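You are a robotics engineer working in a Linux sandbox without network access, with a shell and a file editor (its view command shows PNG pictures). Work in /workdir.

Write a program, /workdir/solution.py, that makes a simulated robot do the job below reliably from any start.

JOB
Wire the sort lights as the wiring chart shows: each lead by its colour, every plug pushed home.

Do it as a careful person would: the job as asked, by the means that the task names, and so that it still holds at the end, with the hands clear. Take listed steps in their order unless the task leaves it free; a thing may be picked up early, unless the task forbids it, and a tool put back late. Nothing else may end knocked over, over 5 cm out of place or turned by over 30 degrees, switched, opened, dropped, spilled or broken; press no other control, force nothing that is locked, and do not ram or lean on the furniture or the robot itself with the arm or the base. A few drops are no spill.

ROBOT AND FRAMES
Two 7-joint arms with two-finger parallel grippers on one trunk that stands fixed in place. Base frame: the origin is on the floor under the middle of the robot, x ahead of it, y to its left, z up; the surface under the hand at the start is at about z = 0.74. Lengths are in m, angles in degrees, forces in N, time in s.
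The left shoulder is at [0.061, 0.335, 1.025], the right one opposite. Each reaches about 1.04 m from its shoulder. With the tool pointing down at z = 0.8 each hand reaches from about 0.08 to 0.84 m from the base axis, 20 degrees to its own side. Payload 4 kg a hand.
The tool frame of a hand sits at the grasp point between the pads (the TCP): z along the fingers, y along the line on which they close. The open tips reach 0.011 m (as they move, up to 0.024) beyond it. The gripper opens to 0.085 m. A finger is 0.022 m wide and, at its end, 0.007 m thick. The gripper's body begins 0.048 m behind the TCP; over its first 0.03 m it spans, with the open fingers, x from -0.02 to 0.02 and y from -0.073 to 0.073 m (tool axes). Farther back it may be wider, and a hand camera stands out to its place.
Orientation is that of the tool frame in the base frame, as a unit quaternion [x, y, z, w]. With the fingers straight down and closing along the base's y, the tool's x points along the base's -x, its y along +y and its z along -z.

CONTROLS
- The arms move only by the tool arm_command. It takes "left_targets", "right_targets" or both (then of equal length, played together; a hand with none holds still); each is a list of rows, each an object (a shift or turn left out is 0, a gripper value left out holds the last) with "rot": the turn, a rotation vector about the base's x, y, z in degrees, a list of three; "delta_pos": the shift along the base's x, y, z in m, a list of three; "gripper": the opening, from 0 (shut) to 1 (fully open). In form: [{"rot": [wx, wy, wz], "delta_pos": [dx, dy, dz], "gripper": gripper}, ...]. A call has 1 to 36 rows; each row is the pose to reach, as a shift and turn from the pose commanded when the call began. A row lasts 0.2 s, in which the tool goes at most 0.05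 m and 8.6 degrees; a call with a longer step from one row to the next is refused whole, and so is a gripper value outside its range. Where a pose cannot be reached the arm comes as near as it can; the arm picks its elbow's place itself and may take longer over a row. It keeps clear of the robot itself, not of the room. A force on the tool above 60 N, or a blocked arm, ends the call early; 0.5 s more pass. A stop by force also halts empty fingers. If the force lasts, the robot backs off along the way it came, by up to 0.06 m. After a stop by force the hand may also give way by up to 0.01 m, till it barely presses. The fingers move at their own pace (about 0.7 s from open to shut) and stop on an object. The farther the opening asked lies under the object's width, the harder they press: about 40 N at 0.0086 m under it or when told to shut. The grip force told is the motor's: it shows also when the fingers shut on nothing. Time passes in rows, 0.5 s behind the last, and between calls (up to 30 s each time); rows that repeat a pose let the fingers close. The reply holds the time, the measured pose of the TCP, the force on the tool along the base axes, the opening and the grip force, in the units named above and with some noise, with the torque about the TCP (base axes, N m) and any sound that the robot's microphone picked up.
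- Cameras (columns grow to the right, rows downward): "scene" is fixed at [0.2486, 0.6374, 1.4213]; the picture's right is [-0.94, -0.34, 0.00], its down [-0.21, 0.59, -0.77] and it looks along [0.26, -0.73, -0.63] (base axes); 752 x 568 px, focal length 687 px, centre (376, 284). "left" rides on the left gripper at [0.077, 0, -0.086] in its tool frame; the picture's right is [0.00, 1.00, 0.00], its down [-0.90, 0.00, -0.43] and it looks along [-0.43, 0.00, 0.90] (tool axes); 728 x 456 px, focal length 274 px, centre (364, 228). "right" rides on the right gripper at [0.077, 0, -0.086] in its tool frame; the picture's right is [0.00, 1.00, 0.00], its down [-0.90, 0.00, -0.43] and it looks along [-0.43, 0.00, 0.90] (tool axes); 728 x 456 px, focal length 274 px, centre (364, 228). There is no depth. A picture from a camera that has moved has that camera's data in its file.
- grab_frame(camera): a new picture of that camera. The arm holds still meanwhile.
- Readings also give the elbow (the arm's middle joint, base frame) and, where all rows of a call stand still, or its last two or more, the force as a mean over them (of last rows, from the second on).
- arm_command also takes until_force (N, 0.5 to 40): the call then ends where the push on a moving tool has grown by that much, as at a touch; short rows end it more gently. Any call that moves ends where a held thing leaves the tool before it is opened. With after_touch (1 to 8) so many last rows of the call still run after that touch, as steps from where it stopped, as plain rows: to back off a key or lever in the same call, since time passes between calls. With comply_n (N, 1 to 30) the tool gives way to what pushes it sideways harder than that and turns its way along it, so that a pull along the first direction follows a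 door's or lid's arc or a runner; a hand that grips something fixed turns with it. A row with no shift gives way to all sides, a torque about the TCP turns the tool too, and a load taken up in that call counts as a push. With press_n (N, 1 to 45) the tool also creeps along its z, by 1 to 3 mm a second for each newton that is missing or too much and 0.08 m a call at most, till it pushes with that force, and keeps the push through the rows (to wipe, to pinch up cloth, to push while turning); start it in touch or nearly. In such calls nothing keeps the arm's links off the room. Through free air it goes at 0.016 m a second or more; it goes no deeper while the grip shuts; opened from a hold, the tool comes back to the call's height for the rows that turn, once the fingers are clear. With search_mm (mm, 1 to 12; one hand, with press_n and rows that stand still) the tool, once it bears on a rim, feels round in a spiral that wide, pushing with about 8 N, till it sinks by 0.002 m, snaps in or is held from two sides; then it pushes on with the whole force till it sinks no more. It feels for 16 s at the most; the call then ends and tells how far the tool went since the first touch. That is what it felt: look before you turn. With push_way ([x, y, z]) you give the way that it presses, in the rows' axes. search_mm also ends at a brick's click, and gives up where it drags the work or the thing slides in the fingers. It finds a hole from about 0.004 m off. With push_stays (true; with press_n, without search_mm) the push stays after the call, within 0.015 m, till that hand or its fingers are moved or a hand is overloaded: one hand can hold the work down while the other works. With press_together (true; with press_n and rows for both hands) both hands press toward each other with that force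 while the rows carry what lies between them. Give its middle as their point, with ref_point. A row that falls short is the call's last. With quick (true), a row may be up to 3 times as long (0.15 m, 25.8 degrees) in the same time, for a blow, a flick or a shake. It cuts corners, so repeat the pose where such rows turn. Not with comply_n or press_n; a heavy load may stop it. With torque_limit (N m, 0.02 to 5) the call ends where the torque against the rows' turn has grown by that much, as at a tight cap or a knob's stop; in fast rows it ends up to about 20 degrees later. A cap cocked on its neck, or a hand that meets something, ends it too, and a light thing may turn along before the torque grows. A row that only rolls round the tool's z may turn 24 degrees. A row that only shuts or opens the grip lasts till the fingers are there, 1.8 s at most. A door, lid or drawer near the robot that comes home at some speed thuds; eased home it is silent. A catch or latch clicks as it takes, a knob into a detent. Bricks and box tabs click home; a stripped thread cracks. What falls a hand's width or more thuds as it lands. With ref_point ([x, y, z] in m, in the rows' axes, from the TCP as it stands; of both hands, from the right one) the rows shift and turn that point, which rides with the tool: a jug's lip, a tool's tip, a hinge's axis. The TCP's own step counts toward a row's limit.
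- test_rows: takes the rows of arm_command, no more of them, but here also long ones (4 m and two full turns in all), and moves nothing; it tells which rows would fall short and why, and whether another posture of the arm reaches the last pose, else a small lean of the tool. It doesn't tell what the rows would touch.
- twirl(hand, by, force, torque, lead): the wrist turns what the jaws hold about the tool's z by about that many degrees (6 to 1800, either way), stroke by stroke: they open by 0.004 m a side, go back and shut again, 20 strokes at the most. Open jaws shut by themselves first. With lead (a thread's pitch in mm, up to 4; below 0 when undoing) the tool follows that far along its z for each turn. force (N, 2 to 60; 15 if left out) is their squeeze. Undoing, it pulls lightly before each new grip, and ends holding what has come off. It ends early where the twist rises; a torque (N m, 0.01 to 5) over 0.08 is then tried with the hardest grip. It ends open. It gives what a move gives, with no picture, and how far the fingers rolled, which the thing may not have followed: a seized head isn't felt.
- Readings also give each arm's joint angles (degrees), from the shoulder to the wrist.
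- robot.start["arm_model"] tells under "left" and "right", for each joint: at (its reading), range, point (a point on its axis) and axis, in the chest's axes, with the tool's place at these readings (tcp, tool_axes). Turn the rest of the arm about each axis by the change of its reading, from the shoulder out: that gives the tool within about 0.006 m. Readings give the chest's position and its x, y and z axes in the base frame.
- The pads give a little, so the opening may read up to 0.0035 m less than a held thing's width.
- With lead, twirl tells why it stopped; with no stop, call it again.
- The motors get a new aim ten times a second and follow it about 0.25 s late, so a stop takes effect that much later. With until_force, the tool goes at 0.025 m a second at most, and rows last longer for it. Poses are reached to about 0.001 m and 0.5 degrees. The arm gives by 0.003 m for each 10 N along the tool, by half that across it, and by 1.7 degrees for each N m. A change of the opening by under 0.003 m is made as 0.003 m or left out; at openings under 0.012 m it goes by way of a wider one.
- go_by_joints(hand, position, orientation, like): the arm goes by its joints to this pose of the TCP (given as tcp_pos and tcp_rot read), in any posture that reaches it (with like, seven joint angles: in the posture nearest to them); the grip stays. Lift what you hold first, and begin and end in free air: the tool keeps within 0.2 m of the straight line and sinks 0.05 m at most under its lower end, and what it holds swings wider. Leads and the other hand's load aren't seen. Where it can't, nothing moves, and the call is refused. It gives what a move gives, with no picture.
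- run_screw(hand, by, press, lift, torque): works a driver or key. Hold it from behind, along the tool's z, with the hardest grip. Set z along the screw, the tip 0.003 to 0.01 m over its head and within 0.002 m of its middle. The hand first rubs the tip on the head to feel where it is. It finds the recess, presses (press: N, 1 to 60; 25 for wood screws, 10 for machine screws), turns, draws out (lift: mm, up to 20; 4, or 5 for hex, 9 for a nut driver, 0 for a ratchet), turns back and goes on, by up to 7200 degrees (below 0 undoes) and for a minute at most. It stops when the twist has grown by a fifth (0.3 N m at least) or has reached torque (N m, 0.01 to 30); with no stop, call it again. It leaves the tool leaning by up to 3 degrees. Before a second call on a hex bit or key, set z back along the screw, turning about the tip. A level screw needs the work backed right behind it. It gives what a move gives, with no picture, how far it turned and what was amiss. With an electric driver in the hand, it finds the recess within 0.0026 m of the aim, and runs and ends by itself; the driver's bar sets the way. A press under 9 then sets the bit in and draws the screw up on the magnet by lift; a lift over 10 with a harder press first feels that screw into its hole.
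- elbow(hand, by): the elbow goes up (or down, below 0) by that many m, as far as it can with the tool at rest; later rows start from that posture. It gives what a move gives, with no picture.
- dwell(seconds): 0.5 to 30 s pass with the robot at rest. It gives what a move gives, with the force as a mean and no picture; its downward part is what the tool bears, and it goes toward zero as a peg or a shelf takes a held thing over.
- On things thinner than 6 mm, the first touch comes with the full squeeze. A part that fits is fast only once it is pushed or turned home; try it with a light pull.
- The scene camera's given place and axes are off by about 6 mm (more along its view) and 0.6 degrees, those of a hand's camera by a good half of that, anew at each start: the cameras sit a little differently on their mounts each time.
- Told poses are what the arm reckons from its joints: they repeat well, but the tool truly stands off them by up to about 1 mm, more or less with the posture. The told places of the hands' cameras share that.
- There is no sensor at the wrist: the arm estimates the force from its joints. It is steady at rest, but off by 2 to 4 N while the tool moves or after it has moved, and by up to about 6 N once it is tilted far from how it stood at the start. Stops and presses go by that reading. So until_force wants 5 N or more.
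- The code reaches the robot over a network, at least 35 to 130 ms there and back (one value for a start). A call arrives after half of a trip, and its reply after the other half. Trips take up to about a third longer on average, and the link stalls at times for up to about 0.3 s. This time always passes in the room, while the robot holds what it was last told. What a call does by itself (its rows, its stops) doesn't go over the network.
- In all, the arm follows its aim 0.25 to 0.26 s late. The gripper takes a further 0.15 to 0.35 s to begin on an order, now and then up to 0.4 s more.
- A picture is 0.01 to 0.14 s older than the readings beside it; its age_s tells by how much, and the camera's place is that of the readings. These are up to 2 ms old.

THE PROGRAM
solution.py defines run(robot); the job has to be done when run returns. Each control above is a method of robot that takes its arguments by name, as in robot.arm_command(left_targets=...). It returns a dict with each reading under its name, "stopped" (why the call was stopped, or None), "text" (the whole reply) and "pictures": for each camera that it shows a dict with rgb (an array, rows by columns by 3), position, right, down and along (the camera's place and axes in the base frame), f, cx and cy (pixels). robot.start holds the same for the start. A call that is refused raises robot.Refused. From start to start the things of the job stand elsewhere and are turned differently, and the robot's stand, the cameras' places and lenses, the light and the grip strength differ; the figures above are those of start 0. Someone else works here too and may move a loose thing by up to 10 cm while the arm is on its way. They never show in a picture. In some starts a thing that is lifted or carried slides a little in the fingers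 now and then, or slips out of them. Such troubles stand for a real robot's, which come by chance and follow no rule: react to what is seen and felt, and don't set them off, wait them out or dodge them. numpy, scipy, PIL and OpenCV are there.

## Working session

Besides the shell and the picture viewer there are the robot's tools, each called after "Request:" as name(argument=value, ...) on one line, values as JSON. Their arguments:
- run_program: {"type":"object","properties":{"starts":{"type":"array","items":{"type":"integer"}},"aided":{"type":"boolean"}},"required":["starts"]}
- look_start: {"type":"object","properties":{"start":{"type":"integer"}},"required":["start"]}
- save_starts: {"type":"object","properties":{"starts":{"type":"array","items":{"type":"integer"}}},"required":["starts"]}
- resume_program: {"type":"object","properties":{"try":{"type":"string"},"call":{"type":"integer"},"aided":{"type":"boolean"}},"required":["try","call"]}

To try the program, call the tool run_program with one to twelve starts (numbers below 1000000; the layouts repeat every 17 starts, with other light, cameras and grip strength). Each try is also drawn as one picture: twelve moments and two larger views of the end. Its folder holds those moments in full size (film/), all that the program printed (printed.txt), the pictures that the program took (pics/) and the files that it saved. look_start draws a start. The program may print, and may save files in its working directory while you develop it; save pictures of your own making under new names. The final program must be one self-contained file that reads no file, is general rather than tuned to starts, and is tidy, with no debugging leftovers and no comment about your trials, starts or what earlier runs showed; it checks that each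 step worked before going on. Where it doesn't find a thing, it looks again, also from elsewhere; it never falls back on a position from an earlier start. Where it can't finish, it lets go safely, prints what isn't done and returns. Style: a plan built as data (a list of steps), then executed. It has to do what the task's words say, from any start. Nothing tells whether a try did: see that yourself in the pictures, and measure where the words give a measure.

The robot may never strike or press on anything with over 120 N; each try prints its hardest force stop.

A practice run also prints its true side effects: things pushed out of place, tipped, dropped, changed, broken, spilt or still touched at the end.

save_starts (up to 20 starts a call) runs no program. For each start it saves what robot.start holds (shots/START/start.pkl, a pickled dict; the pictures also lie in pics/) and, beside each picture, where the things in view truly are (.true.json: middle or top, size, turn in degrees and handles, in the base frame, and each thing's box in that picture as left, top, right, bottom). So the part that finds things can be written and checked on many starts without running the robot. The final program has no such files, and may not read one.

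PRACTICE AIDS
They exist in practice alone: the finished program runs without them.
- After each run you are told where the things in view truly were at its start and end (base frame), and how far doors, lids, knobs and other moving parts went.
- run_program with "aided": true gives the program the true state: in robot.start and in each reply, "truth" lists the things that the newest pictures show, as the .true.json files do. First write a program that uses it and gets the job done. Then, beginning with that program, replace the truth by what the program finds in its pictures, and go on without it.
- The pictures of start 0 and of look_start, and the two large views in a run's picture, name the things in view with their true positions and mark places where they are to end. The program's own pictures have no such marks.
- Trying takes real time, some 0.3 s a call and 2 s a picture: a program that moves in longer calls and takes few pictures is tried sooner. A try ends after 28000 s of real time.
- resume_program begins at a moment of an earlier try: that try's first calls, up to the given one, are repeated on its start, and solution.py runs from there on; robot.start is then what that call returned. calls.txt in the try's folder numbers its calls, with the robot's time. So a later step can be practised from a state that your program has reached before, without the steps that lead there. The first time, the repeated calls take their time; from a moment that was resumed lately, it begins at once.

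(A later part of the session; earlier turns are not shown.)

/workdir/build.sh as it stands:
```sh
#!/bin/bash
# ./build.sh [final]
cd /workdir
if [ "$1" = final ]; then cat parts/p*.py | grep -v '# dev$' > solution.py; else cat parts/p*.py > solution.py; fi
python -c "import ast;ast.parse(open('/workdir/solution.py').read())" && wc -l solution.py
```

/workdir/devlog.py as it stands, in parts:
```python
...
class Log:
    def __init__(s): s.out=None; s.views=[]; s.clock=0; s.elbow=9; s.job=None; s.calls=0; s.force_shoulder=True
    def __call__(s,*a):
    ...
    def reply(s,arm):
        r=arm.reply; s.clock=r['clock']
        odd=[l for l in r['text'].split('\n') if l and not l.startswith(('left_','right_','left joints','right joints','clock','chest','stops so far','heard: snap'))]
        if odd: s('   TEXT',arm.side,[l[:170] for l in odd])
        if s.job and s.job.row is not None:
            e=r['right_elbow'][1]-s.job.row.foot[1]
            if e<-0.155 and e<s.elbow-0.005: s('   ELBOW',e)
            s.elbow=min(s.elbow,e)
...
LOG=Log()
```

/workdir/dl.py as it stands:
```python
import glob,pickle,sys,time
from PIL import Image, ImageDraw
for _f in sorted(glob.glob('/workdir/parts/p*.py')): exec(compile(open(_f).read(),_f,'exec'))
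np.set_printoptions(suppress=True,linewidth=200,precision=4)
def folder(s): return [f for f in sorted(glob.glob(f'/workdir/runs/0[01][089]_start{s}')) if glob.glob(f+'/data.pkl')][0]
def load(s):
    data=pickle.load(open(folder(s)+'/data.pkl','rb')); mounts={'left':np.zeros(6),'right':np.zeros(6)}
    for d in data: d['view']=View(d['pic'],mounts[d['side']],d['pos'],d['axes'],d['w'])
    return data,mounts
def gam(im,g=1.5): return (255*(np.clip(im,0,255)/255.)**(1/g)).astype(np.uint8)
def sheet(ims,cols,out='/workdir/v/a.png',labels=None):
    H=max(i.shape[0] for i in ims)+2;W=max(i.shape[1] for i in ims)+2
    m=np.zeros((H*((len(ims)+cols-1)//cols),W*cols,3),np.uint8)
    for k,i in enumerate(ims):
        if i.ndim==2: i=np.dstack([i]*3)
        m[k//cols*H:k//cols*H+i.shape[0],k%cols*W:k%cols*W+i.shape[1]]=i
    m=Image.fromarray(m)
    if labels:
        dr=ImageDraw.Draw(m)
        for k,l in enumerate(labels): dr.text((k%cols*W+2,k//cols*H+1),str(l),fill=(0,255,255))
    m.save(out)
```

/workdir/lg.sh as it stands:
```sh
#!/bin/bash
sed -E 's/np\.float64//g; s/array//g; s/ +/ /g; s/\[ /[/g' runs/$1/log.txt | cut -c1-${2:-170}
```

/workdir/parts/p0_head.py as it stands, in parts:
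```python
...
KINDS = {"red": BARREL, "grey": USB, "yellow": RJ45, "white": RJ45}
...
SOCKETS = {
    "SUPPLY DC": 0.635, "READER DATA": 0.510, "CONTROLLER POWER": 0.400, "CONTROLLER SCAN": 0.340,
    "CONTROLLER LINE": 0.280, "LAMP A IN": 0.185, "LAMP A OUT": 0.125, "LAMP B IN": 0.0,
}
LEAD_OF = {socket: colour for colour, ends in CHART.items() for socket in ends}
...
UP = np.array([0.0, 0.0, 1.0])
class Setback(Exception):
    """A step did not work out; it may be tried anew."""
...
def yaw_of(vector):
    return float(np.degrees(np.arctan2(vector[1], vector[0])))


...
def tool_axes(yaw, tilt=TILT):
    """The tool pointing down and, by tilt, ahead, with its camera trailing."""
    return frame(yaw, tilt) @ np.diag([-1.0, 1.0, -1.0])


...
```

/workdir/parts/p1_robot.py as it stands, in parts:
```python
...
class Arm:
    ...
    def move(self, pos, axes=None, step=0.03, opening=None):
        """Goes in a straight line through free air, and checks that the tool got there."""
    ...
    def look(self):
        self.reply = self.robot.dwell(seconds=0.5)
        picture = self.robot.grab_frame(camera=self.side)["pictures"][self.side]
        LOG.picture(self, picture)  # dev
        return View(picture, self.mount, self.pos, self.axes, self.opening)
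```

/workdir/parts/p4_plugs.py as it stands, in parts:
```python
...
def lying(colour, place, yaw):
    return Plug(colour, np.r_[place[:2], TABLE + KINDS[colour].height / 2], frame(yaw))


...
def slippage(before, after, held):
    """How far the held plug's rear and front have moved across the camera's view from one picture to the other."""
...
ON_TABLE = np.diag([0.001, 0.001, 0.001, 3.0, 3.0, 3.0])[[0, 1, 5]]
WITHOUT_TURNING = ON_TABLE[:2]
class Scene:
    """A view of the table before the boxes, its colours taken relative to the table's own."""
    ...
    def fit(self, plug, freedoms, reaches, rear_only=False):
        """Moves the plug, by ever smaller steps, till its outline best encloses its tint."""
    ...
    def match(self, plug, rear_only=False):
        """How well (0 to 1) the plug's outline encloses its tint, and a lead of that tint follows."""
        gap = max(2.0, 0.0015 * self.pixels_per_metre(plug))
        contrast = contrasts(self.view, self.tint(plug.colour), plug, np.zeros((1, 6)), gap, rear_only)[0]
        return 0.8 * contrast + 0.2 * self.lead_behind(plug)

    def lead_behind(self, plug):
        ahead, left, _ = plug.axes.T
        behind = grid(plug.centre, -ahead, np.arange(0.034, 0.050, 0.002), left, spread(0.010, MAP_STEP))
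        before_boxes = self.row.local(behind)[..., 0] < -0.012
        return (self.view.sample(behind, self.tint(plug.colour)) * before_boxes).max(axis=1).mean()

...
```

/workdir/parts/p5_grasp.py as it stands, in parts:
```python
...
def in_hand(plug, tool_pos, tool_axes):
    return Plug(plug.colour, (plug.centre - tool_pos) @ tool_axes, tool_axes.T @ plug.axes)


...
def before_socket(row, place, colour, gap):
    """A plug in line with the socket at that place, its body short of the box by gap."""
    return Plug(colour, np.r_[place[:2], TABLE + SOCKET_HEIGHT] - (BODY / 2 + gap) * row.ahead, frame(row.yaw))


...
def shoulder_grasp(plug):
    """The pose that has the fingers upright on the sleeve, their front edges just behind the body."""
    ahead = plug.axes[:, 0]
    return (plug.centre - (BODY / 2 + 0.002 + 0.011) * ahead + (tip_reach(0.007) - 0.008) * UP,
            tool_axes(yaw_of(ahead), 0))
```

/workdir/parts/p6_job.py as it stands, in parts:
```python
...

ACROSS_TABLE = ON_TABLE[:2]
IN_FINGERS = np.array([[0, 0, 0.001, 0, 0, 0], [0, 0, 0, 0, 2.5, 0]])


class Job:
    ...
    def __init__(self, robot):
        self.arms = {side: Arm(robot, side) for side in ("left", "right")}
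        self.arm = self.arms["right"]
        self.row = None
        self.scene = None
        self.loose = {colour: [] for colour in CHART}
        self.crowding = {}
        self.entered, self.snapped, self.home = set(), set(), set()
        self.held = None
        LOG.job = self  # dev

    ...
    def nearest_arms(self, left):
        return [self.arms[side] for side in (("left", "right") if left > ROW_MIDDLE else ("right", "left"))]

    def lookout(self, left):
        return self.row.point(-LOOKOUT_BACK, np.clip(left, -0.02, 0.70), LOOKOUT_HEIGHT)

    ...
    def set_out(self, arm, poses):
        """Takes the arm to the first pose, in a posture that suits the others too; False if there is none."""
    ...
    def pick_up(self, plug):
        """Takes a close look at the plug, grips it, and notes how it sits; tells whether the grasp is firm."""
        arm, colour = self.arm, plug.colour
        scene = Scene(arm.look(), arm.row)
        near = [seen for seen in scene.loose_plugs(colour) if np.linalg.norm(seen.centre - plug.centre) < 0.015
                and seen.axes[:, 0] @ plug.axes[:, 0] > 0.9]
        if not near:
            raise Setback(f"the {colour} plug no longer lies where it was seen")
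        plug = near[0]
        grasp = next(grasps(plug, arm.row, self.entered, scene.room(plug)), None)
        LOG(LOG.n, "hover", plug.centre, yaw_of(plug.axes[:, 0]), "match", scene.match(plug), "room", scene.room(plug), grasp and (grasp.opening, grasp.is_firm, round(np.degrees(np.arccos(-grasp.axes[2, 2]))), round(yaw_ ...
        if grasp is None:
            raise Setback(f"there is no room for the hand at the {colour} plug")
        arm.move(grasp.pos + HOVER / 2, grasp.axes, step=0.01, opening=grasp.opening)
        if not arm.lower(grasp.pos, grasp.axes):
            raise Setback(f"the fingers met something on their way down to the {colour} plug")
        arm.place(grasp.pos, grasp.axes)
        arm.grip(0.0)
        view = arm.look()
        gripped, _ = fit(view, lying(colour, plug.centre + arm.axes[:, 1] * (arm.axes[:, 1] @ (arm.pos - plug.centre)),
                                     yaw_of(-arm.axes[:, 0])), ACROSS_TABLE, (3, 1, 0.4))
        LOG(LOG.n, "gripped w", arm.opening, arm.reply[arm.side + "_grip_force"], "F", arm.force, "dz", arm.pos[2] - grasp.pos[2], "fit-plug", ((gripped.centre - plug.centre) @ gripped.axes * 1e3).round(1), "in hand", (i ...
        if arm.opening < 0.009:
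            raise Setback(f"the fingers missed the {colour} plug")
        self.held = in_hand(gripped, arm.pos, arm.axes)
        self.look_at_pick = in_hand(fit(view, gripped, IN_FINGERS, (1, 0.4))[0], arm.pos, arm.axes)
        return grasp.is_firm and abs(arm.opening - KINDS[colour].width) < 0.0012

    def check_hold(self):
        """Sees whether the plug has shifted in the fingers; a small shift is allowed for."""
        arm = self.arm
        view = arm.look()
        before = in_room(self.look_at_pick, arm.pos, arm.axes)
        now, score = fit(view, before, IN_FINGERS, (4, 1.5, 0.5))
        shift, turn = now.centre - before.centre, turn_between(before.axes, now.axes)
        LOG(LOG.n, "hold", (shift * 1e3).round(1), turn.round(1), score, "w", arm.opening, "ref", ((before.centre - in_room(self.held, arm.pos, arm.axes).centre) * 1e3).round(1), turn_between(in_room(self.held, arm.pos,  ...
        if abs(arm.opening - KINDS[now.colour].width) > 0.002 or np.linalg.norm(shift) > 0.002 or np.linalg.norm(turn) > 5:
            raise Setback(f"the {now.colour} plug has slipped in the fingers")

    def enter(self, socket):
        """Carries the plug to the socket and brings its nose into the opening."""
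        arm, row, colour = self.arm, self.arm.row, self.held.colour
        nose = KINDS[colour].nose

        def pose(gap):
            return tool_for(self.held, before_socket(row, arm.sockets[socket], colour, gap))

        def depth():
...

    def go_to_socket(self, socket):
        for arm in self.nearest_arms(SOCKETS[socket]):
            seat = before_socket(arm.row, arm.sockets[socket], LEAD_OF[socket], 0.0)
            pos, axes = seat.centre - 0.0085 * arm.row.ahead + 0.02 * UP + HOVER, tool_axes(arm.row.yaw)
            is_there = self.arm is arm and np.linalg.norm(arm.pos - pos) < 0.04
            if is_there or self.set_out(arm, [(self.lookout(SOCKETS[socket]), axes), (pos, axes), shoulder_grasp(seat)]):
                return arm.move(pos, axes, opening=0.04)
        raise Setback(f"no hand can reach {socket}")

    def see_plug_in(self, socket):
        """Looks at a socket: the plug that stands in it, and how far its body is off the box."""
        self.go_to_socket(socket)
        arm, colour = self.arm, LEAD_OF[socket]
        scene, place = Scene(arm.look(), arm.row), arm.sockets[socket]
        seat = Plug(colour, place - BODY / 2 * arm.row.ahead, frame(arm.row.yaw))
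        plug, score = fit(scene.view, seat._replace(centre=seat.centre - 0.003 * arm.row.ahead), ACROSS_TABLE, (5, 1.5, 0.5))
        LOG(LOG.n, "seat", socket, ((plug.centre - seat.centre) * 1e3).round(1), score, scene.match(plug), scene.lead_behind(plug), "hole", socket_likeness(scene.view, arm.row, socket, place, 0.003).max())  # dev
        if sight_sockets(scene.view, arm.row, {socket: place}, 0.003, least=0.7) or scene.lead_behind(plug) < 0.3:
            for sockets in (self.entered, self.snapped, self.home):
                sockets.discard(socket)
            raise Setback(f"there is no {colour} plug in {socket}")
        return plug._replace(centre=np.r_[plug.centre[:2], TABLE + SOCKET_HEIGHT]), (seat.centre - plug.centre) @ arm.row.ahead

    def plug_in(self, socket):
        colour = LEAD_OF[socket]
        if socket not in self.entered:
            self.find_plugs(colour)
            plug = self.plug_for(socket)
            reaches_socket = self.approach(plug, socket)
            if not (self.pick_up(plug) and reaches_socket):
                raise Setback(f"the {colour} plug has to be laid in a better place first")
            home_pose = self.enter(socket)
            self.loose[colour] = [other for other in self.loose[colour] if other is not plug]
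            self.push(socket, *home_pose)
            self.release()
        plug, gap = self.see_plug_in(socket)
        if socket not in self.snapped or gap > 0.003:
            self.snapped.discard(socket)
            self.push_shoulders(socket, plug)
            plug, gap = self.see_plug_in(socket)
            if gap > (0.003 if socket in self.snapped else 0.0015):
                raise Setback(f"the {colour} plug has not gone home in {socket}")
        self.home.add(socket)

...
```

View /workdir/start0/pics/000_scene.png

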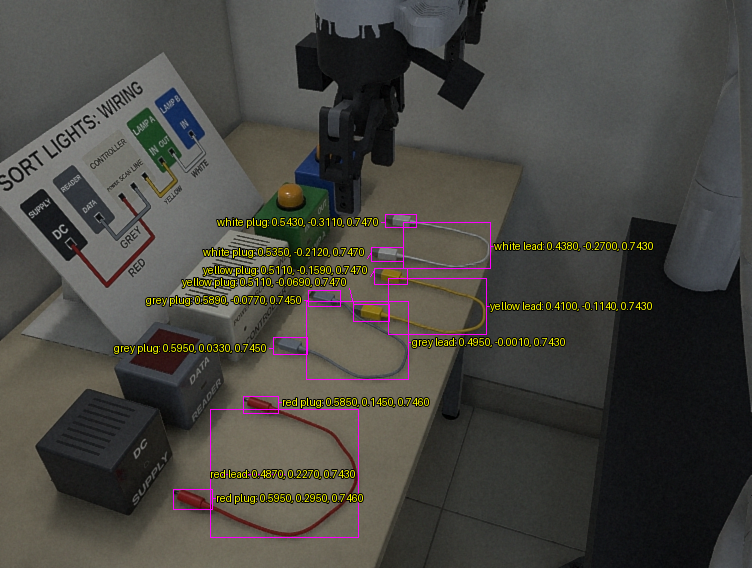

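```bash
cd /workdir && sed -i 's/s.force_shoulder=True/s.force_shoulder=False/' devlog.py && python - <<'E'
import re
p='parts/p6_job.py'; s=open(p).read()
s=s.replace('''
ACROSS_TABLE = ON_TABLE[:2]
IN_FINGERS = np.array([[0, 0, 0.001, 0, 0, 0], [0, 0, 0, 0, 2.5, 0]])
''','')
a=s.index("        view = arm.look()\n        gripped, _ = fit(")
b=s.index("    def enter(self, socket):")
s=s[:a]+'''        if arm.opening < 0.009:
            raise Setback(f"the fingers missed the {colour} plug")
        scene, across = Scene(arm.look(), arm.row), arm.axes[:, 1]
        squared = lying(colour, plug.centre + across * (across @ (arm.pos - plug.centre)), yaw_of(-arm.axes[:, 0]))
        gripped = scene.fit(squared, WITHOUT_TURNING, (4, 1.5, 0.5), rear_only=True)
        self.held, self.first_look = in_hand(gripped, arm.pos, arm.axes), scene.view
        LOG(LOG.n, "gripped", colour, "w", arm.opening, arm.reply[arm.side + "_grip_force"], "F", arm.force, "dz", arm.pos[2] - grasp.pos[2], "fit-plug", ((gripped.centre - squared.centre) @ gripped.axes * 1e3).round(1), "in hand", (self.held.centre * 1e3).round(1), scene.match(gripped, True))  # dev
        return (grasp.is_firm and abs(arm.opening - KINDS[colour].width) < 0.0012
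                and scene.match(gripped, rear_only=True) > 0.5)

    def check_hold(self):
        """Sees whether the plug has shifted in the fingers."""
        arm, colour = self.arm, self.held.colour
        shifts = slippage(self.first_look, arm.look(), self.held)
        LOG(LOG.n, "hold", np.round(shifts, 2).tolist(), "w", arm.opening)  # dev
        if abs(arm.opening - KINDS[colour].width) > 0.002 or abs(shifts[0][0]) > 4:
            raise Setback(f"the {colour} plug has slipped in the fingers")

'''+s[b:]
a=s.index("    def go_to_socket(self, socket):")
b=s.index("    def plug_in(self, socket):")
s=s[:a]+'''    def go_to_socket(self, socket):
        for arm in self.nearest_arms(SOCKETS[socket]):
            seat = before_socket(arm.row, arm.sockets[socket], LEAD_OF[socket], 0.0)
            pos, axes = seat.centre - 0.005 * arm.row.ahead + 0.09 * UP, tool_axes(arm.row.yaw, 0)
            is_there = self.arm is arm and np.linalg.norm(arm.pos - pos) < 0.06
            if is_there or self.set_out(arm, [(self.lookout(SOCKETS[socket]), axes), (pos, axes), shoulder_grasp(seat)]):
                return arm.move(pos, axes, opening=0.06)
        raise Setback(f"no hand can reach {socket}")

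    def see_plug_in(self, socket):
        """Looks down at a socket: the plug that stands in it, and how far its body is off the box."""
        self.go_to_socket(socket)
        arm, colour = self.arm, LEAD_OF[socket]
        scene = Scene(arm.look(), arm.row)
        seat = before_socket(arm.row, arm.sockets[socket], colour, 0.0)
        plug = scene.fit(before_socket(arm.row, arm.sockets[socket], colour, 0.003), WITHOUT_TURNING, (5, 1.5, 0.5), True)
        gap = (seat.centre - plug.centre) @ arm.row.ahead
        LOG(LOG.n, "seat", socket, ((plug.centre - seat.centre) * 1e3).round(1), scene.match(plug, True), scene.match(plug), scene.lead_behind(plug))  # dev
        if scene.match(plug, rear_only=True) < 0.4 or gap > 0.008:
            for sockets in (self.entered, self.snapped, self.home):
                sockets.discard(socket)
            raise Setback(f"there is no {colour} plug in {socket}")
        return plug, gap

'''+s[b:]
s=s.replace("        self.held = None\n        LOG.job","        self.held = self.first_look = None\n        LOG.job")
open(p,'w').write(s)
E
./build.sh && python t8.py over 0 3 12 && python t8.py hover 0 3 12
```

```text
1167 solution.py
MISS 0 0 yellow [ 0.511 -0.159  0.747] [388. 153.]
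time 2.0567100048065186
red 11 mean [0.22 0.68 0.88 0.75] 
   std [0.86 1.48 1.06 0.08] max [1.8 3.2 3.1 0.9] min score 0.66
grey 12 mean [1.14 1.09 0.98 0.74] 
   std [1.4  1.85 2.65 0.07] max [3.7 3.7 5.4 0.9] min score 0.63
yellow 11 mean [ 0.58 -0.27 -0.58  0.79] 
   std [1.55 1.41 1.71 0.05] max [3.8 2.6 2.9 0.9] min score 0.71
white 10 mean [-0.55  0.05 -0.09  0.78] 
   std [1.96 1.52 0.82 0.06] max [4.4 4.3 1.5 0.8] min score 0.63
time 1.2381610870361328
yellow 6 mean [ 0.28  0.12 -0.18  0.9 ] 
   std [0.3  0.97 0.92 0.04] max [0.8 1.5 2.  0.9] min score 0.84
white 6 mean [0.39 0.75 0.13 0.85] 
   std [0.62 0.73 0.35 0.04] max [1.4 2.1 0.6 0.9] min score 0.80
red 6 mean [ 0.17 -0.96  0.03  0.97] 
   std [0.27 1.   0.51 0.01] max [0.5 2.2 1.  1. ] min score 0.95
grey 6 mean [-0.48 -0.65 -0.17  0.85] 
   std [0.42 0.64 0.27 0.02] max [1.2 1.4 0.6 0.9] min score 0.82
```

Request:
run_program(starts=[17,19,22,23])

```text
start 17: the program ran to its end; ended at 533 s after 371 calls; force stops 0; side effects: none; picture: runs/014_start17/film.png
truly, at the start (base frame, m): red lead middle [0.487, 0.227, 0.743]; red plug middle [0.595, 0.295, 0.746], turned -94.0 degrees; red plug middle [0.585, 0.145, 0.746], turned -94.0 degrees; grey lead middle [0.495, -0.001, 0.743]; grey plug middle [0.595, 0.033, 0.745], turned -93.0 degrees; grey plug middle [0.589, -0.077, 0.745], turned -93.0 degrees; yellow lead middle [0.41, -0.114, 0.743]; yellow plug middle [0.511, -0.069, 0.747], turned -90.0 degrees; yellow plug middle [0.511, -0.159, 0.747], turned -90.0 degrees; white lead middle [0.438, -0.27, 0.743]; white plug middle [0.535, -0.212, 0.747], turned -85.0 degrees; white plug middle [0.543, -0.311, 0.747], turned -85.0 degrees
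truly, at the end (base frame, m): red lead middle [0.547, 0.171, 0.759]; red plug middle [0.635, 0.29, 0.78], turned -90.0 degrees; red plug middle [0.635, 0.055, 0.779], turned -89.0 degrees; grey lead middle [0.545, 0.09, 0.758]; grey plug middle [0.634, 0.165, 0.779], turned -90.0 degrees; grey plug middle [0.634, -0.005, 0.78], turned -90.0 degrees; yellow lead middle [0.539, -0.113, 0.761]; yellow plug middle [0.636, -0.065, 0.78], turned -90.0 degrees; yellow plug middle [0.636, -0.16, 0.78], turned -90.0 degrees; white lead middle [0.539, -0.283, 0.761]; white plug middle [0.636, -0.22, 0.78], turned -90.0 degrees; white plug middle [0.636, -0.345, 0.78], turned -90.0 degrees
All eight plugs are home.

start 19: the program ran to its end; ended at 560 s after 387 calls; force stops 0; side effects: none; picture: runs/014_start19/film.png
truly, at the start (base frame, m): red lead middle [0.526, 0.277, 0.743]; red plug middle [0.634, 0.345, 0.746], turned -93.0 degrees; red plug middle [0.625, 0.196, 0.746], turned -93.0 degrees; grey lead middle [0.539, 0.08, 0.743]; grey plug middle [0.639, 0.135, 0.745], turned -90.0 degrees; grey plug middle [0.639, 0.025, 0.745], turned -90.0 degrees; yellow lead middle [0.539, -0.128, 0.743]; yellow plug middle [0.647, -0.106, 0.747], turned -103.0 degrees; yellow plug middle [0.628, -0.194, 0.747], turned -103.0 degrees; white lead middle [0.536, -0.32, 0.743]; white plug middle [0.633, -0.261, 0.747], turned -85.0 degrees; white plug middle [0.642, -0.361, 0.747], turned -85.0 degrees
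truly, at the end (base frame, m): red lead middle [0.595, 0.122, 0.763]; red plug middle [0.685, 0.24, 0.78], turned -90.0 degrees; red plug middle [0.685, 0.005, 0.779], turned -89.0 degrees; grey lead middle [0.592, 0.03, 0.759]; grey plug middle [0.684, 0.115, 0.78], turned -90.0 degrees; grey plug middle [0.684, -0.055, 0.779], turned -90.0 degrees; yellow lead middle [0.588, -0.162, 0.761]; yellow plug middle [0.686, -0.115, 0.78], turned -90.0 degrees; yellow plug middle [0.686, -0.21, 0.78], turned -90.0 degrees; white lead middle [0.589, -0.332, 0.761]; white plug middle [0.686, -0.27, 0.78], turned -90.0 degrees; white plug middle [0.686, -0.395, 0.78], turned -90.0 degrees
truly, parts that move: desk lamp switch slides from 0 (shut) to 2 (open) mm: -0 at the start, -0 to -0 on the way, -0 at the end
All eight plugs are home.

start 22: the program ran to its end; ended at 708 s after 455 calls; force stops 0; side effects: none; picture: runs/014_start22/film.png
truly, at the start (base frame, m): red lead middle [0.415, 0.187, 0.738]; red plug middle [0.532, 0.235, 0.746], turned -103.0 degrees; red plug middle [0.498, 0.09, 0.746], turned -103.0 degrees; grey lead middle [0.505, -0.035, 0.743]; grey plug middle [0.612, 0.004, 0.745], turned -99.0 degrees; grey plug middle [0.596, -0.104, 0.745], turned -99.0 degrees; yellow lead middle [0.54, -0.206, 0.743]; yellow plug middle [0.646, -0.175, 0.747], turned -97.0 degrees; yellow plug middle [0.634, -0.264, 0.747], turned -97.0 degrees; white lead middle [0.499, -0.424, 0.743]; white plug middle [0.585, -0.35, 0.747], turned -76.0 degrees; white plug middle [0.609, -0.447, 0.747], turned -76.0 degrees
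truly, at the end (base frame, m): red lead middle [0.596, 0.122, 0.764]; red plug middle [0.685, 0.24, 0.78], turned -90.0 degrees; red plug middle [0.685, 0.005, 0.78], turned -90.0 degrees; grey lead middle [0.592, 0.03, 0.76]; grey plug middle [0.684, 0.115, 0.78], turned -90.0 degrees; grey plug middle [0.684, -0.055, 0.78], turned -90.0 degrees; yellow lead middle [0.589, -0.163, 0.761]; yellow plug middle [0.686, -0.115, 0.78], turned -90.0 degrees; yellow plug middle [0.686, -0.21, 0.78], turned -90.0 degrees; white lead middle [0.589, -0.333, 0.761]; white plug middle [0.686, -0.27, 0.78], turned -90.0 degrees; white plug middle [0.686, -0.395, 0.78], turned -90.0 degrees
plug_in READER DATA: there is no grey plug in READER DATA.
plug_in READER DATA: the grey plug has to be laid in a better place first.
All eight plugs are home.

start 23: the program ran to its end; ended at 501 s after 370 calls; force stops 0; side effects: none; picture: runs/014_start23/film.png
truly, at the start (base frame, m): red lead middle [0.458, 0.259, 0.743]; red plug middle [0.55, 0.348, 0.746], turned -82.0 degrees; red plug middle [0.571, 0.199, 0.746], turned -82.0 degrees; grey lead middle [0.496, 0.056, 0.743]; grey plug middle [0.608, 0.08, 0.745], turned -107.0 degrees; grey plug middle [0.577, -0.025, 0.745], turned -107.0 degrees; yellow lead middle [0.498, -0.122, 0.743]; yellow plug middle [0.601, -0.081, 0.747], turned -92.0 degrees; yellow plug middle [0.598, -0.171, 0.747], turned -92.0 degrees; white lead middle [0.498, -0.378, 0.743]; white plug middle [0.593, -0.316, 0.747], turned -84.0 degrees; white plug middle [0.605, -0.416, 0.747], turned -84.0 degrees
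truly, at the end (base frame, m): red lead middle [0.545, 0.172, 0.763]; red plug middle [0.635, 0.29, 0.78], turned -90.0 degrees; red plug middle [0.635, 0.055, 0.78], turned -90.0 degrees; grey lead middle [0.542, 0.08, 0.76]; grey plug middle [0.635, 0.165, 0.78], turned -90.0 degrees; grey plug middle [0.634, -0.005, 0.78], turned -90.0 degrees; yellow lead middle [0.539, -0.113, 0.761]; yellow plug middle [0.636, -0.065, 0.78], turned -90.0 degrees; yellow plug middle [0.636, -0.16, 0.78], turned -90.0 degrees; white lead middle [0.539, -0.283, 0.761]; white plug middle [0.636, -0.22, 0.78], turned -90.0 degrees; white plug middle [0.636, -0.345, 0.78], turned -90.0 degrees
All eight plugs are home.
```

```bash
cd /workdir && ./lg.sh 014_start22 200 | grep -v '   push' | head -120
```

```text
 0.0 STEP find_boxes
 3.5 STEP calibrate right
 28.1 calibrated right 26 [0.11 0.42] [0.0005 -0.0038 0.0011 0.0011 -0.0009 0.0014] [0.6994 -0.3959 0.7403] -0.0408
 28.1 STEP calibrate left
 64.0 calibrated left 24 [0.23 0.35] [0.0012 0.0019 0.0004 -0.002 0.0105 -0.0005] [0.6998 -0.3944 0.7395] -0.0068
 64.0 STEP survey red
 72.3 #13 look for red [(([0.499, 0.091]), -14, 0.88, 0.03), (([0.533, 0.236]), -14, 0.84, 0.03)]
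 72.3 STEP survey grey
 75.8 #14 look for grey [(([0.596, -0.103]), -9, 0.84, 0.03), (([0.613, 0.005]), -9, 0.77, 0.03)]
 75.8 STEP survey yellow
 85.6 #15 look for yellow [(([0.633, -0.264]), -8, 0.8, 0.03), (([0.644, -0.175]), -8, 0.72, 0.003)]
 85.6 STEP survey white
 90.6 #16 look for white [(([0.607, -0.448]), 14, 0.83, 0.03), (([0.583, -0.351]), 14, 0.79, 0.03)]
 90.6 order ('grey', 'yellow', 'white', 'red') 0.3891 {'red': [[], []], 'grey': [[], []], 'yellow': [[], []], 'white': [[], []]}
 90.6 STEP plug_in READER DATA
 128.9 #17 look for grey [(([0.596, -0.103]), -8, 0.8, 0.03), (([0.613, 0.006]), -8, 0.78, 0.03)]
 141.9 #18 hover [0.6123 0.0053 0.7455] -9.0 match 0.8044 room 0.03 ((0.031), True, 15, -9) [23. 50. -19. 79. 32. 43. 132.]
 148.2 #19 gripped grey w 0.0167 28.9 F [3.2 -1.5 2.4] dz -0.0001 fit-plug [1.3 0.7 0. ] in hand [-4. 0.7 23.3] 0.5521
 154.5 #20 hold [[0.0, 0.54, 0.54], [-4.0, 0.67, 0.57]] w 0.0167
 158.4 entered 0.0022 off [0.1 0.1 -0.3] [2.2 -0.6 0.2] F [-4. 3. 5.4]
 175.5 TEXT left ['the left tool went since the first touch: [0.0036, 0.0023, 0.0042]', 'stopped in row 3 (left hand): it sank and bears again, or is held from two sides; the commanded pose is now the
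 176.2 searched 0.0057 [5.7 2.2 4.4] [-0.6 7.5 -3.1] F [-1.2 -1.1 1.1]
 177.1 push [-5.6 0.3 0.6] [0.1 0.6 -0.2] [-6.9 -3.7 0.2]
 177.9 push [-5.6 0.3 0.5] [0.1 0.4 -0.2] [-7.2 -4. -3. ]
 178.7 push [-5.5 0.4 0.7] [0.1 0.6 -0.3] [-8.8 -4.8 -6.2]
 179.5 push [-5.4 0.5 0.9] [-0.4 0.7 -0. ] [-9.7 -8.4 -9.1]
 180.2 push [-5. 0.3 1.9] [0.1 0.3 -0.1] [-12.2 -7.8 -9.7]
 181.0 push [-4.7 0.7 3.2] [0.1 -0.2 -0.2] [-15.2 -9.8 -11.8]
 181.8 push [-4.6 0.7 3.6] [0.1 -0.1 -0.3] [-17. -9.9 -11. ]
 182.6 push [-4.6 0.4 3.7] [-0. 0.3 0. ] [-21.7 -9.4 -9.2]
 183.4 push [-4.4 0.5 3.8] [-0.2 0.6 0.1] [-24.7 -9.5 -8.4]
 184.1 push [-4.1 0.5 3.9] [-0.2 -0.2 0.1] [-26.7 -9.5 -5.6]
 184.9 push [-3.2 0.8 5.2] [0. 0.1 -0.4] [-29.5 -6.8 -5.4]
 185.7 push [-2.2 0.7 6.2] [0.3 -0.2 -0.1] [-32.2 -9.1 -1.8]
 186.5 push [-1.1 0.8 6.7] [-0.4 -0. -0.1] [-35.6 -9.1 1.7]
 187.3 push [0.9 0.6 6.7] [-0.1 0.2 0.4] [-36.8 -6.3 4. ]
 188.1 push [7.7 1. 7.1] [-0.3 -1. -0. ] [-29.2 -9.3 5.2]
 188.1 pushed False [7.7 1. 7.1] F [-29.2 -9.3 5.2]
 194.6 #21 seat READER DATA [-4.8 -4.7 0. ] 0.3814 0.3521 0.9987
 194.6 SETBACK there is no grey plug in READER DATA
 199.0 STEP plug_in READER DATA
 205.2 #22 look for grey [(([0.603, -0.096]), -49, 0.78, 0.03), (([0.675, 0.11 ]), 7, 0.74, 0.003)]
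 219.1 #23 hover [0.6742 0.1095 0.7455] 3.6 match 0.7929 room 0.0025 ((0.023), np.False_, 5, 4) [12. 52. -21. 76. 34. 46. 127.]
 226.8 #24 gripped grey w 0.0167 28.3 F [3. -2. 0.9] dz -0.0002 fit-plug [-0.5 0.8 0. ] in hand [-1.6 0.8 24.3] 0.731
 226.8 SETBACK the grey plug has to be laid in a better place first
 227.7 lay down [0.6199 0.0656 0.7395]
 237.4 STEP plug_in READER DATA
 242.3 #25 look for grey [(([0.602, -0.094]), -29, 0.81, 0.03), (([0.62 , 0.066]), 1, 0.78, 0.03)]
 255.9 #26 hover [0.6192 0.0661 0.7455] -0.6 match 0.8302 room 0.03 ((0.031), True, 15, -1) [18. 48. -20. 84. 35. 42. 125.]
 264.8 #27 gripped grey w 0.0173 28.6 F [2.5 -1.8 0.8] dz 0.0004 fit-plug [1.3 1. 0. ] in hand [-4. 1. 23.8] 0.6456
 270.6 #28 hold [[0.0, 0.57, 0.57], [-4.0, 0.65, 0.58]] w 0.0173
 274.4 entered 0.0028 off [0.3 -0.3 0.2] [2.8 -0. 0. ] F [-8.7 1.7 2.8]
 275.2 push [-5.7 0.1 0. ] [-0. 0.5 0. ] [-10.9 1.8 5.8]
 276.0 push [-5.4 -0. 0.1] [0.2 0.1 0. ] [-13.5 3.1 5.8]
 276.8 push [-4. 0.1 -0.1] [0.2 0.3 0. ] [-15.5 3.2 7. ]
 277.5 push [-3.7 0.4 -0.3] [-0.2 -0.1 -0.1] [-17.5 2.2 6.6]
 278.3 push [-3.1 0.2 -0.1] [0. 0.1 -0.2] [-19.7 3.3 8. ]
 279.1 push [-2.9 -0. -0.1] [0.1 0.1 0.2] [-21.5 3.9 7.1]
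 279.9 push [1.1 0.1 -0.2] [0.1 0.1 -0.1] [-19.8 5.6 8. ]
 280.7 push [1.1 0.1 -0.2] [0. 0.2 -0.1] [-21.9 5.2 6.4]
 280.7 pushed True [1.1 0.1 -0.2] F [-21.9 5.2 6.4]
 286.9 #29 seat READER DATA [0.5 0.3 0. ] 0.7679 0.5693 0.9986
 286.9 STEP plug_in CONTROLLER SCAN
 296.5 #30 look for grey [(([0.605, -0.092]), -45, 0.79, 0.03)]
 308.6 #31 hover [0.6049 -0.0906 0.7455] -46.5 match 0.8106 room 0.03 ((0.031), True, 15, -46) [18. 60. -42. 68. 44. 52. 162.]
 319.9 #32 gripped grey w 0.0167 28.6 F [0.2 1. 0.5] dz 0.0014 fit-plug [-0.2 0.8 0. ] in hand [-2.7 0.8 24.5] 0.5519
 326.3 #33 hold [[1.0, 0.37, 0.33], [-4.0, 0.62, 0.57]] w 0.0173
 329.6 entered 0.0017 off [-0.3 0.2 0.3] [1.7 -0.4 0.3] F [-9.8 3. 2.8]
 347.9 TEXT left ['the left tool went since the first touch: [0.0033, -0.0003, 0.0016]']
 349.5 searched 0.0045 [4.5 -0.5 1.5] [1.8 2.6 -0.3] F [-2.2 -0.1 -1.8]
 350.4 push [-5.6 -0.1 0.3] [0. 0.3 -0. ] [-8.5 -0.4 -1.1]
 351.2 push [-5.4 -0.1 0.5] [0.1 0.7 -0. ] [-9.4 1.6 -0.9]
 352.1 push [-5.6 -0.1 0.1] [-0. -0.1 0.2] [-13.3 2.5 -2. ]
 352.9 push [-5.4 -0.2 0.3] [0.1 0.3 0.1] [-15.1 3.5 -1.3]
 353.6 push [-4.2 0. 0.6] [0.2 0.5 -0. ] [-16.9 6.5 -1.9]
 354.4 push [-0.6 -0.2 0.1] [0.4 -0.3 -0.2] [-15.6 2.3 -3.4]
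 355.2 push [-0.6 0. 0.2] [0. -0.2 -0. ] [-19.4 2.6 -2.3]
 355.2 pushed True [-0.6 0. 0.2] F [-19.4 2.6 -2.3]
 360.4 SHORT [3.2 0.1 4. ] [0.2 -0.5 -0.1] [2. -0.9 0.9] [26. 61. -28. 47. 38. 66. 128.]
 363.6 #34 seat CONTROLLER SCAN [0.3 0.2 0. ] 0.7593 0.6595 0.9994
 363.6 STEP plug_in CONTROLLER LINE
 373.1 #35 look for yellow [(([0.633, -0.264]), -7, 0.75, 0.03), (([0.645, -0.175]), -6, 0.74, 0.03)]
 379.8 #36 hover [0.645 -0.1751 0.747 ] -7.5 match 0.9302 room 0.03 ((0.031), True, 15, -8) [-4. 51. -39. 88. 53. 47. 117.]
 388.6 #37 gripped yellow w 0.0167 28.5 F [0.4 0.1 0. ] dz 0.0007 fit-plug [-0.2 -0.5 0. ] in hand [-3.8 -0.5 22.5] 0.9579
 394.9 #38 hold [[0.0, 0.83, 0.83], [0.0, 0.96, 0.96]] w 0.0167
 400.1 entered 0.0042 off [-0.4 -0.2 -0.1] [4.2 0.3 0.3] F [-3.7 -1.5 -0.7]
 400.9 push [-7. 0.7 0.1] [-0.6 -0.1 -0.2] [-4.3 -1.6 0.2]
 401.7 push [-5.7 0.4 -0. ] [0.1 -0.1 -0.2] [-7.5 -1.5 1.7]
 402.4 push [-5. -0. 0.3] [-0.1 0.4 0.3] [-11.8 -1.4 3. ]
 403.2 push [-4.8 0.2 0.1] [0. 0. -0.1] [-13.8 -1.7 2.8]
 404.0 push [-3.5 0.5 -0.1] [0. 0.1 -0.2] [-16.3 -2.5 3.7]
 404.8 push [-3.3 0.2 -0. ] [-0. 0.4 0.2] [-19.7 -2.3 3.3]
 405.5 push [0.5 0.4 -0. ] [0.1 -0.1 -0.2] [-14.1 -2.5 2.5]
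 406.3 push [0.6 0.4 -0. ] [0.1 -0.1 0. ] [-18.4 -3.6 3.8]
 406.3 pushed True [0.6 0.4 -0. ] F [-18.4 -3.6 3.8]
 413.0 #39 seat CONTROLLER LINE [0.2 0.5 0. ] 0.8486 0.8411 1.0
 413.0 STEP plug_in LAMP A IN
 419.6 #40 look for yellow [(([0.636, -0.261]), -23, 0.77, 0.03), (([0.707, -0.098]), 0, 0.62, 0.03)]
 427.5 #41 hover [0.6361 -0.2615 0.747 ] -24.0 match 0.9251 room 0.03 ((0.031), True, 15, -24) [-11. 50. -40. 91. 56. 48. 103.]
 435.7 #42 gripped yellow w 0.0167 29.0 F [0.2 -2.6 -2. ] dz 0.0001 fit-plug [-0. -0.7 0. ] in hand [-2.9 -0.7 21.7] 0.9299
 441.7 #43 hold [[1.0, 0.66, 0.65], [0.0, 0.92, 0.92]] w 0.0167
 444.5 entered 0.0042 off [-0.1 -0.3 0.2] [4.2 -0.1 0.2] F [-7.7 -2.8 3.1]
 445.4 push [-7.8 0.3 0.1] [-0.2 -0.1 0. ] [-8.9 -2.6 1.5]
 446.3 push [-5.7 -0.1 0.1] [0.2 0.3 0.1] [-8.8 -2.6 -0.4]
 447.1 push [-5.3 -0. 0. ] [-0.1 0.2 0.1] [-11.6 -4. 0.4]
 447.9 push [-4.4 0.2 0.2] [0. -0. -0.3] [-15.6 -4.1 1.9]
 448.6 push [-4.2 -0.2 0.5] [-0. 0.4 0.3] [-18.6 -4.1 2.8]
 449.4 push [-3.3 0.4 0.1] [-0.2 -0. -0.2] [-21.2 -4. 3.2]
 450.2 push [-0.2 -0.2 -0.2] [0.1 -0.1 0.4] [-16.1 -2.7 1.7]
 451.0 push [0.7 -0. 0.2] [0.2 -0. 0.1] [-19.1 -3.8 2.8]
 451.0 pushed True [0.7 -0. 0.2] F [-19.1 -3.8 2.8]
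 457.1 #44 seat LAMP A IN [0.8 0.2 0. ] 0.8513 0.8117 1.0
 457.1 STEP plug_in LAMP B IN
 463.8 #45 look for white [(([0.607, -0.448]), 13, 0.8, 0.03), (([0.584, -0.351]), 13, 0.75, 0.03)]
 508.7 #46 hover [0.608 -0.4479 0.747 ] 14.1 match 0.814 room 0.03 ((0.031), True, 15, 14) [10. 46. 44. 99. -58. 46. -104.]
 519.1 #47 gripped white w 0.0173 28.9 F [-0.6 0.6 -0.9] dz 0.0008 fit-plug [1. 0. 0.] in hand [-4.6 0. 22.9] 0.8267
 525.0 #48 hold [[0.0, 0.73, 0.73], [0.0, 0.94, 0.94]] w 0.0173
 528.7 entered 0.0056 off [-0.1 0.3 0.3] [5.6 0.3 0.1] F [-5.9 -1.1 0.5]
 529.5 push [-5.8 0.3 -0.3] [-0.3 -0.1 -0.2] [-5.1 -0.2 -1.8]
 530.2 push [-4.6 0.2 -0.1] [-0.2 0.1 0.1] [-7.6 -1.3 -2.2]
```

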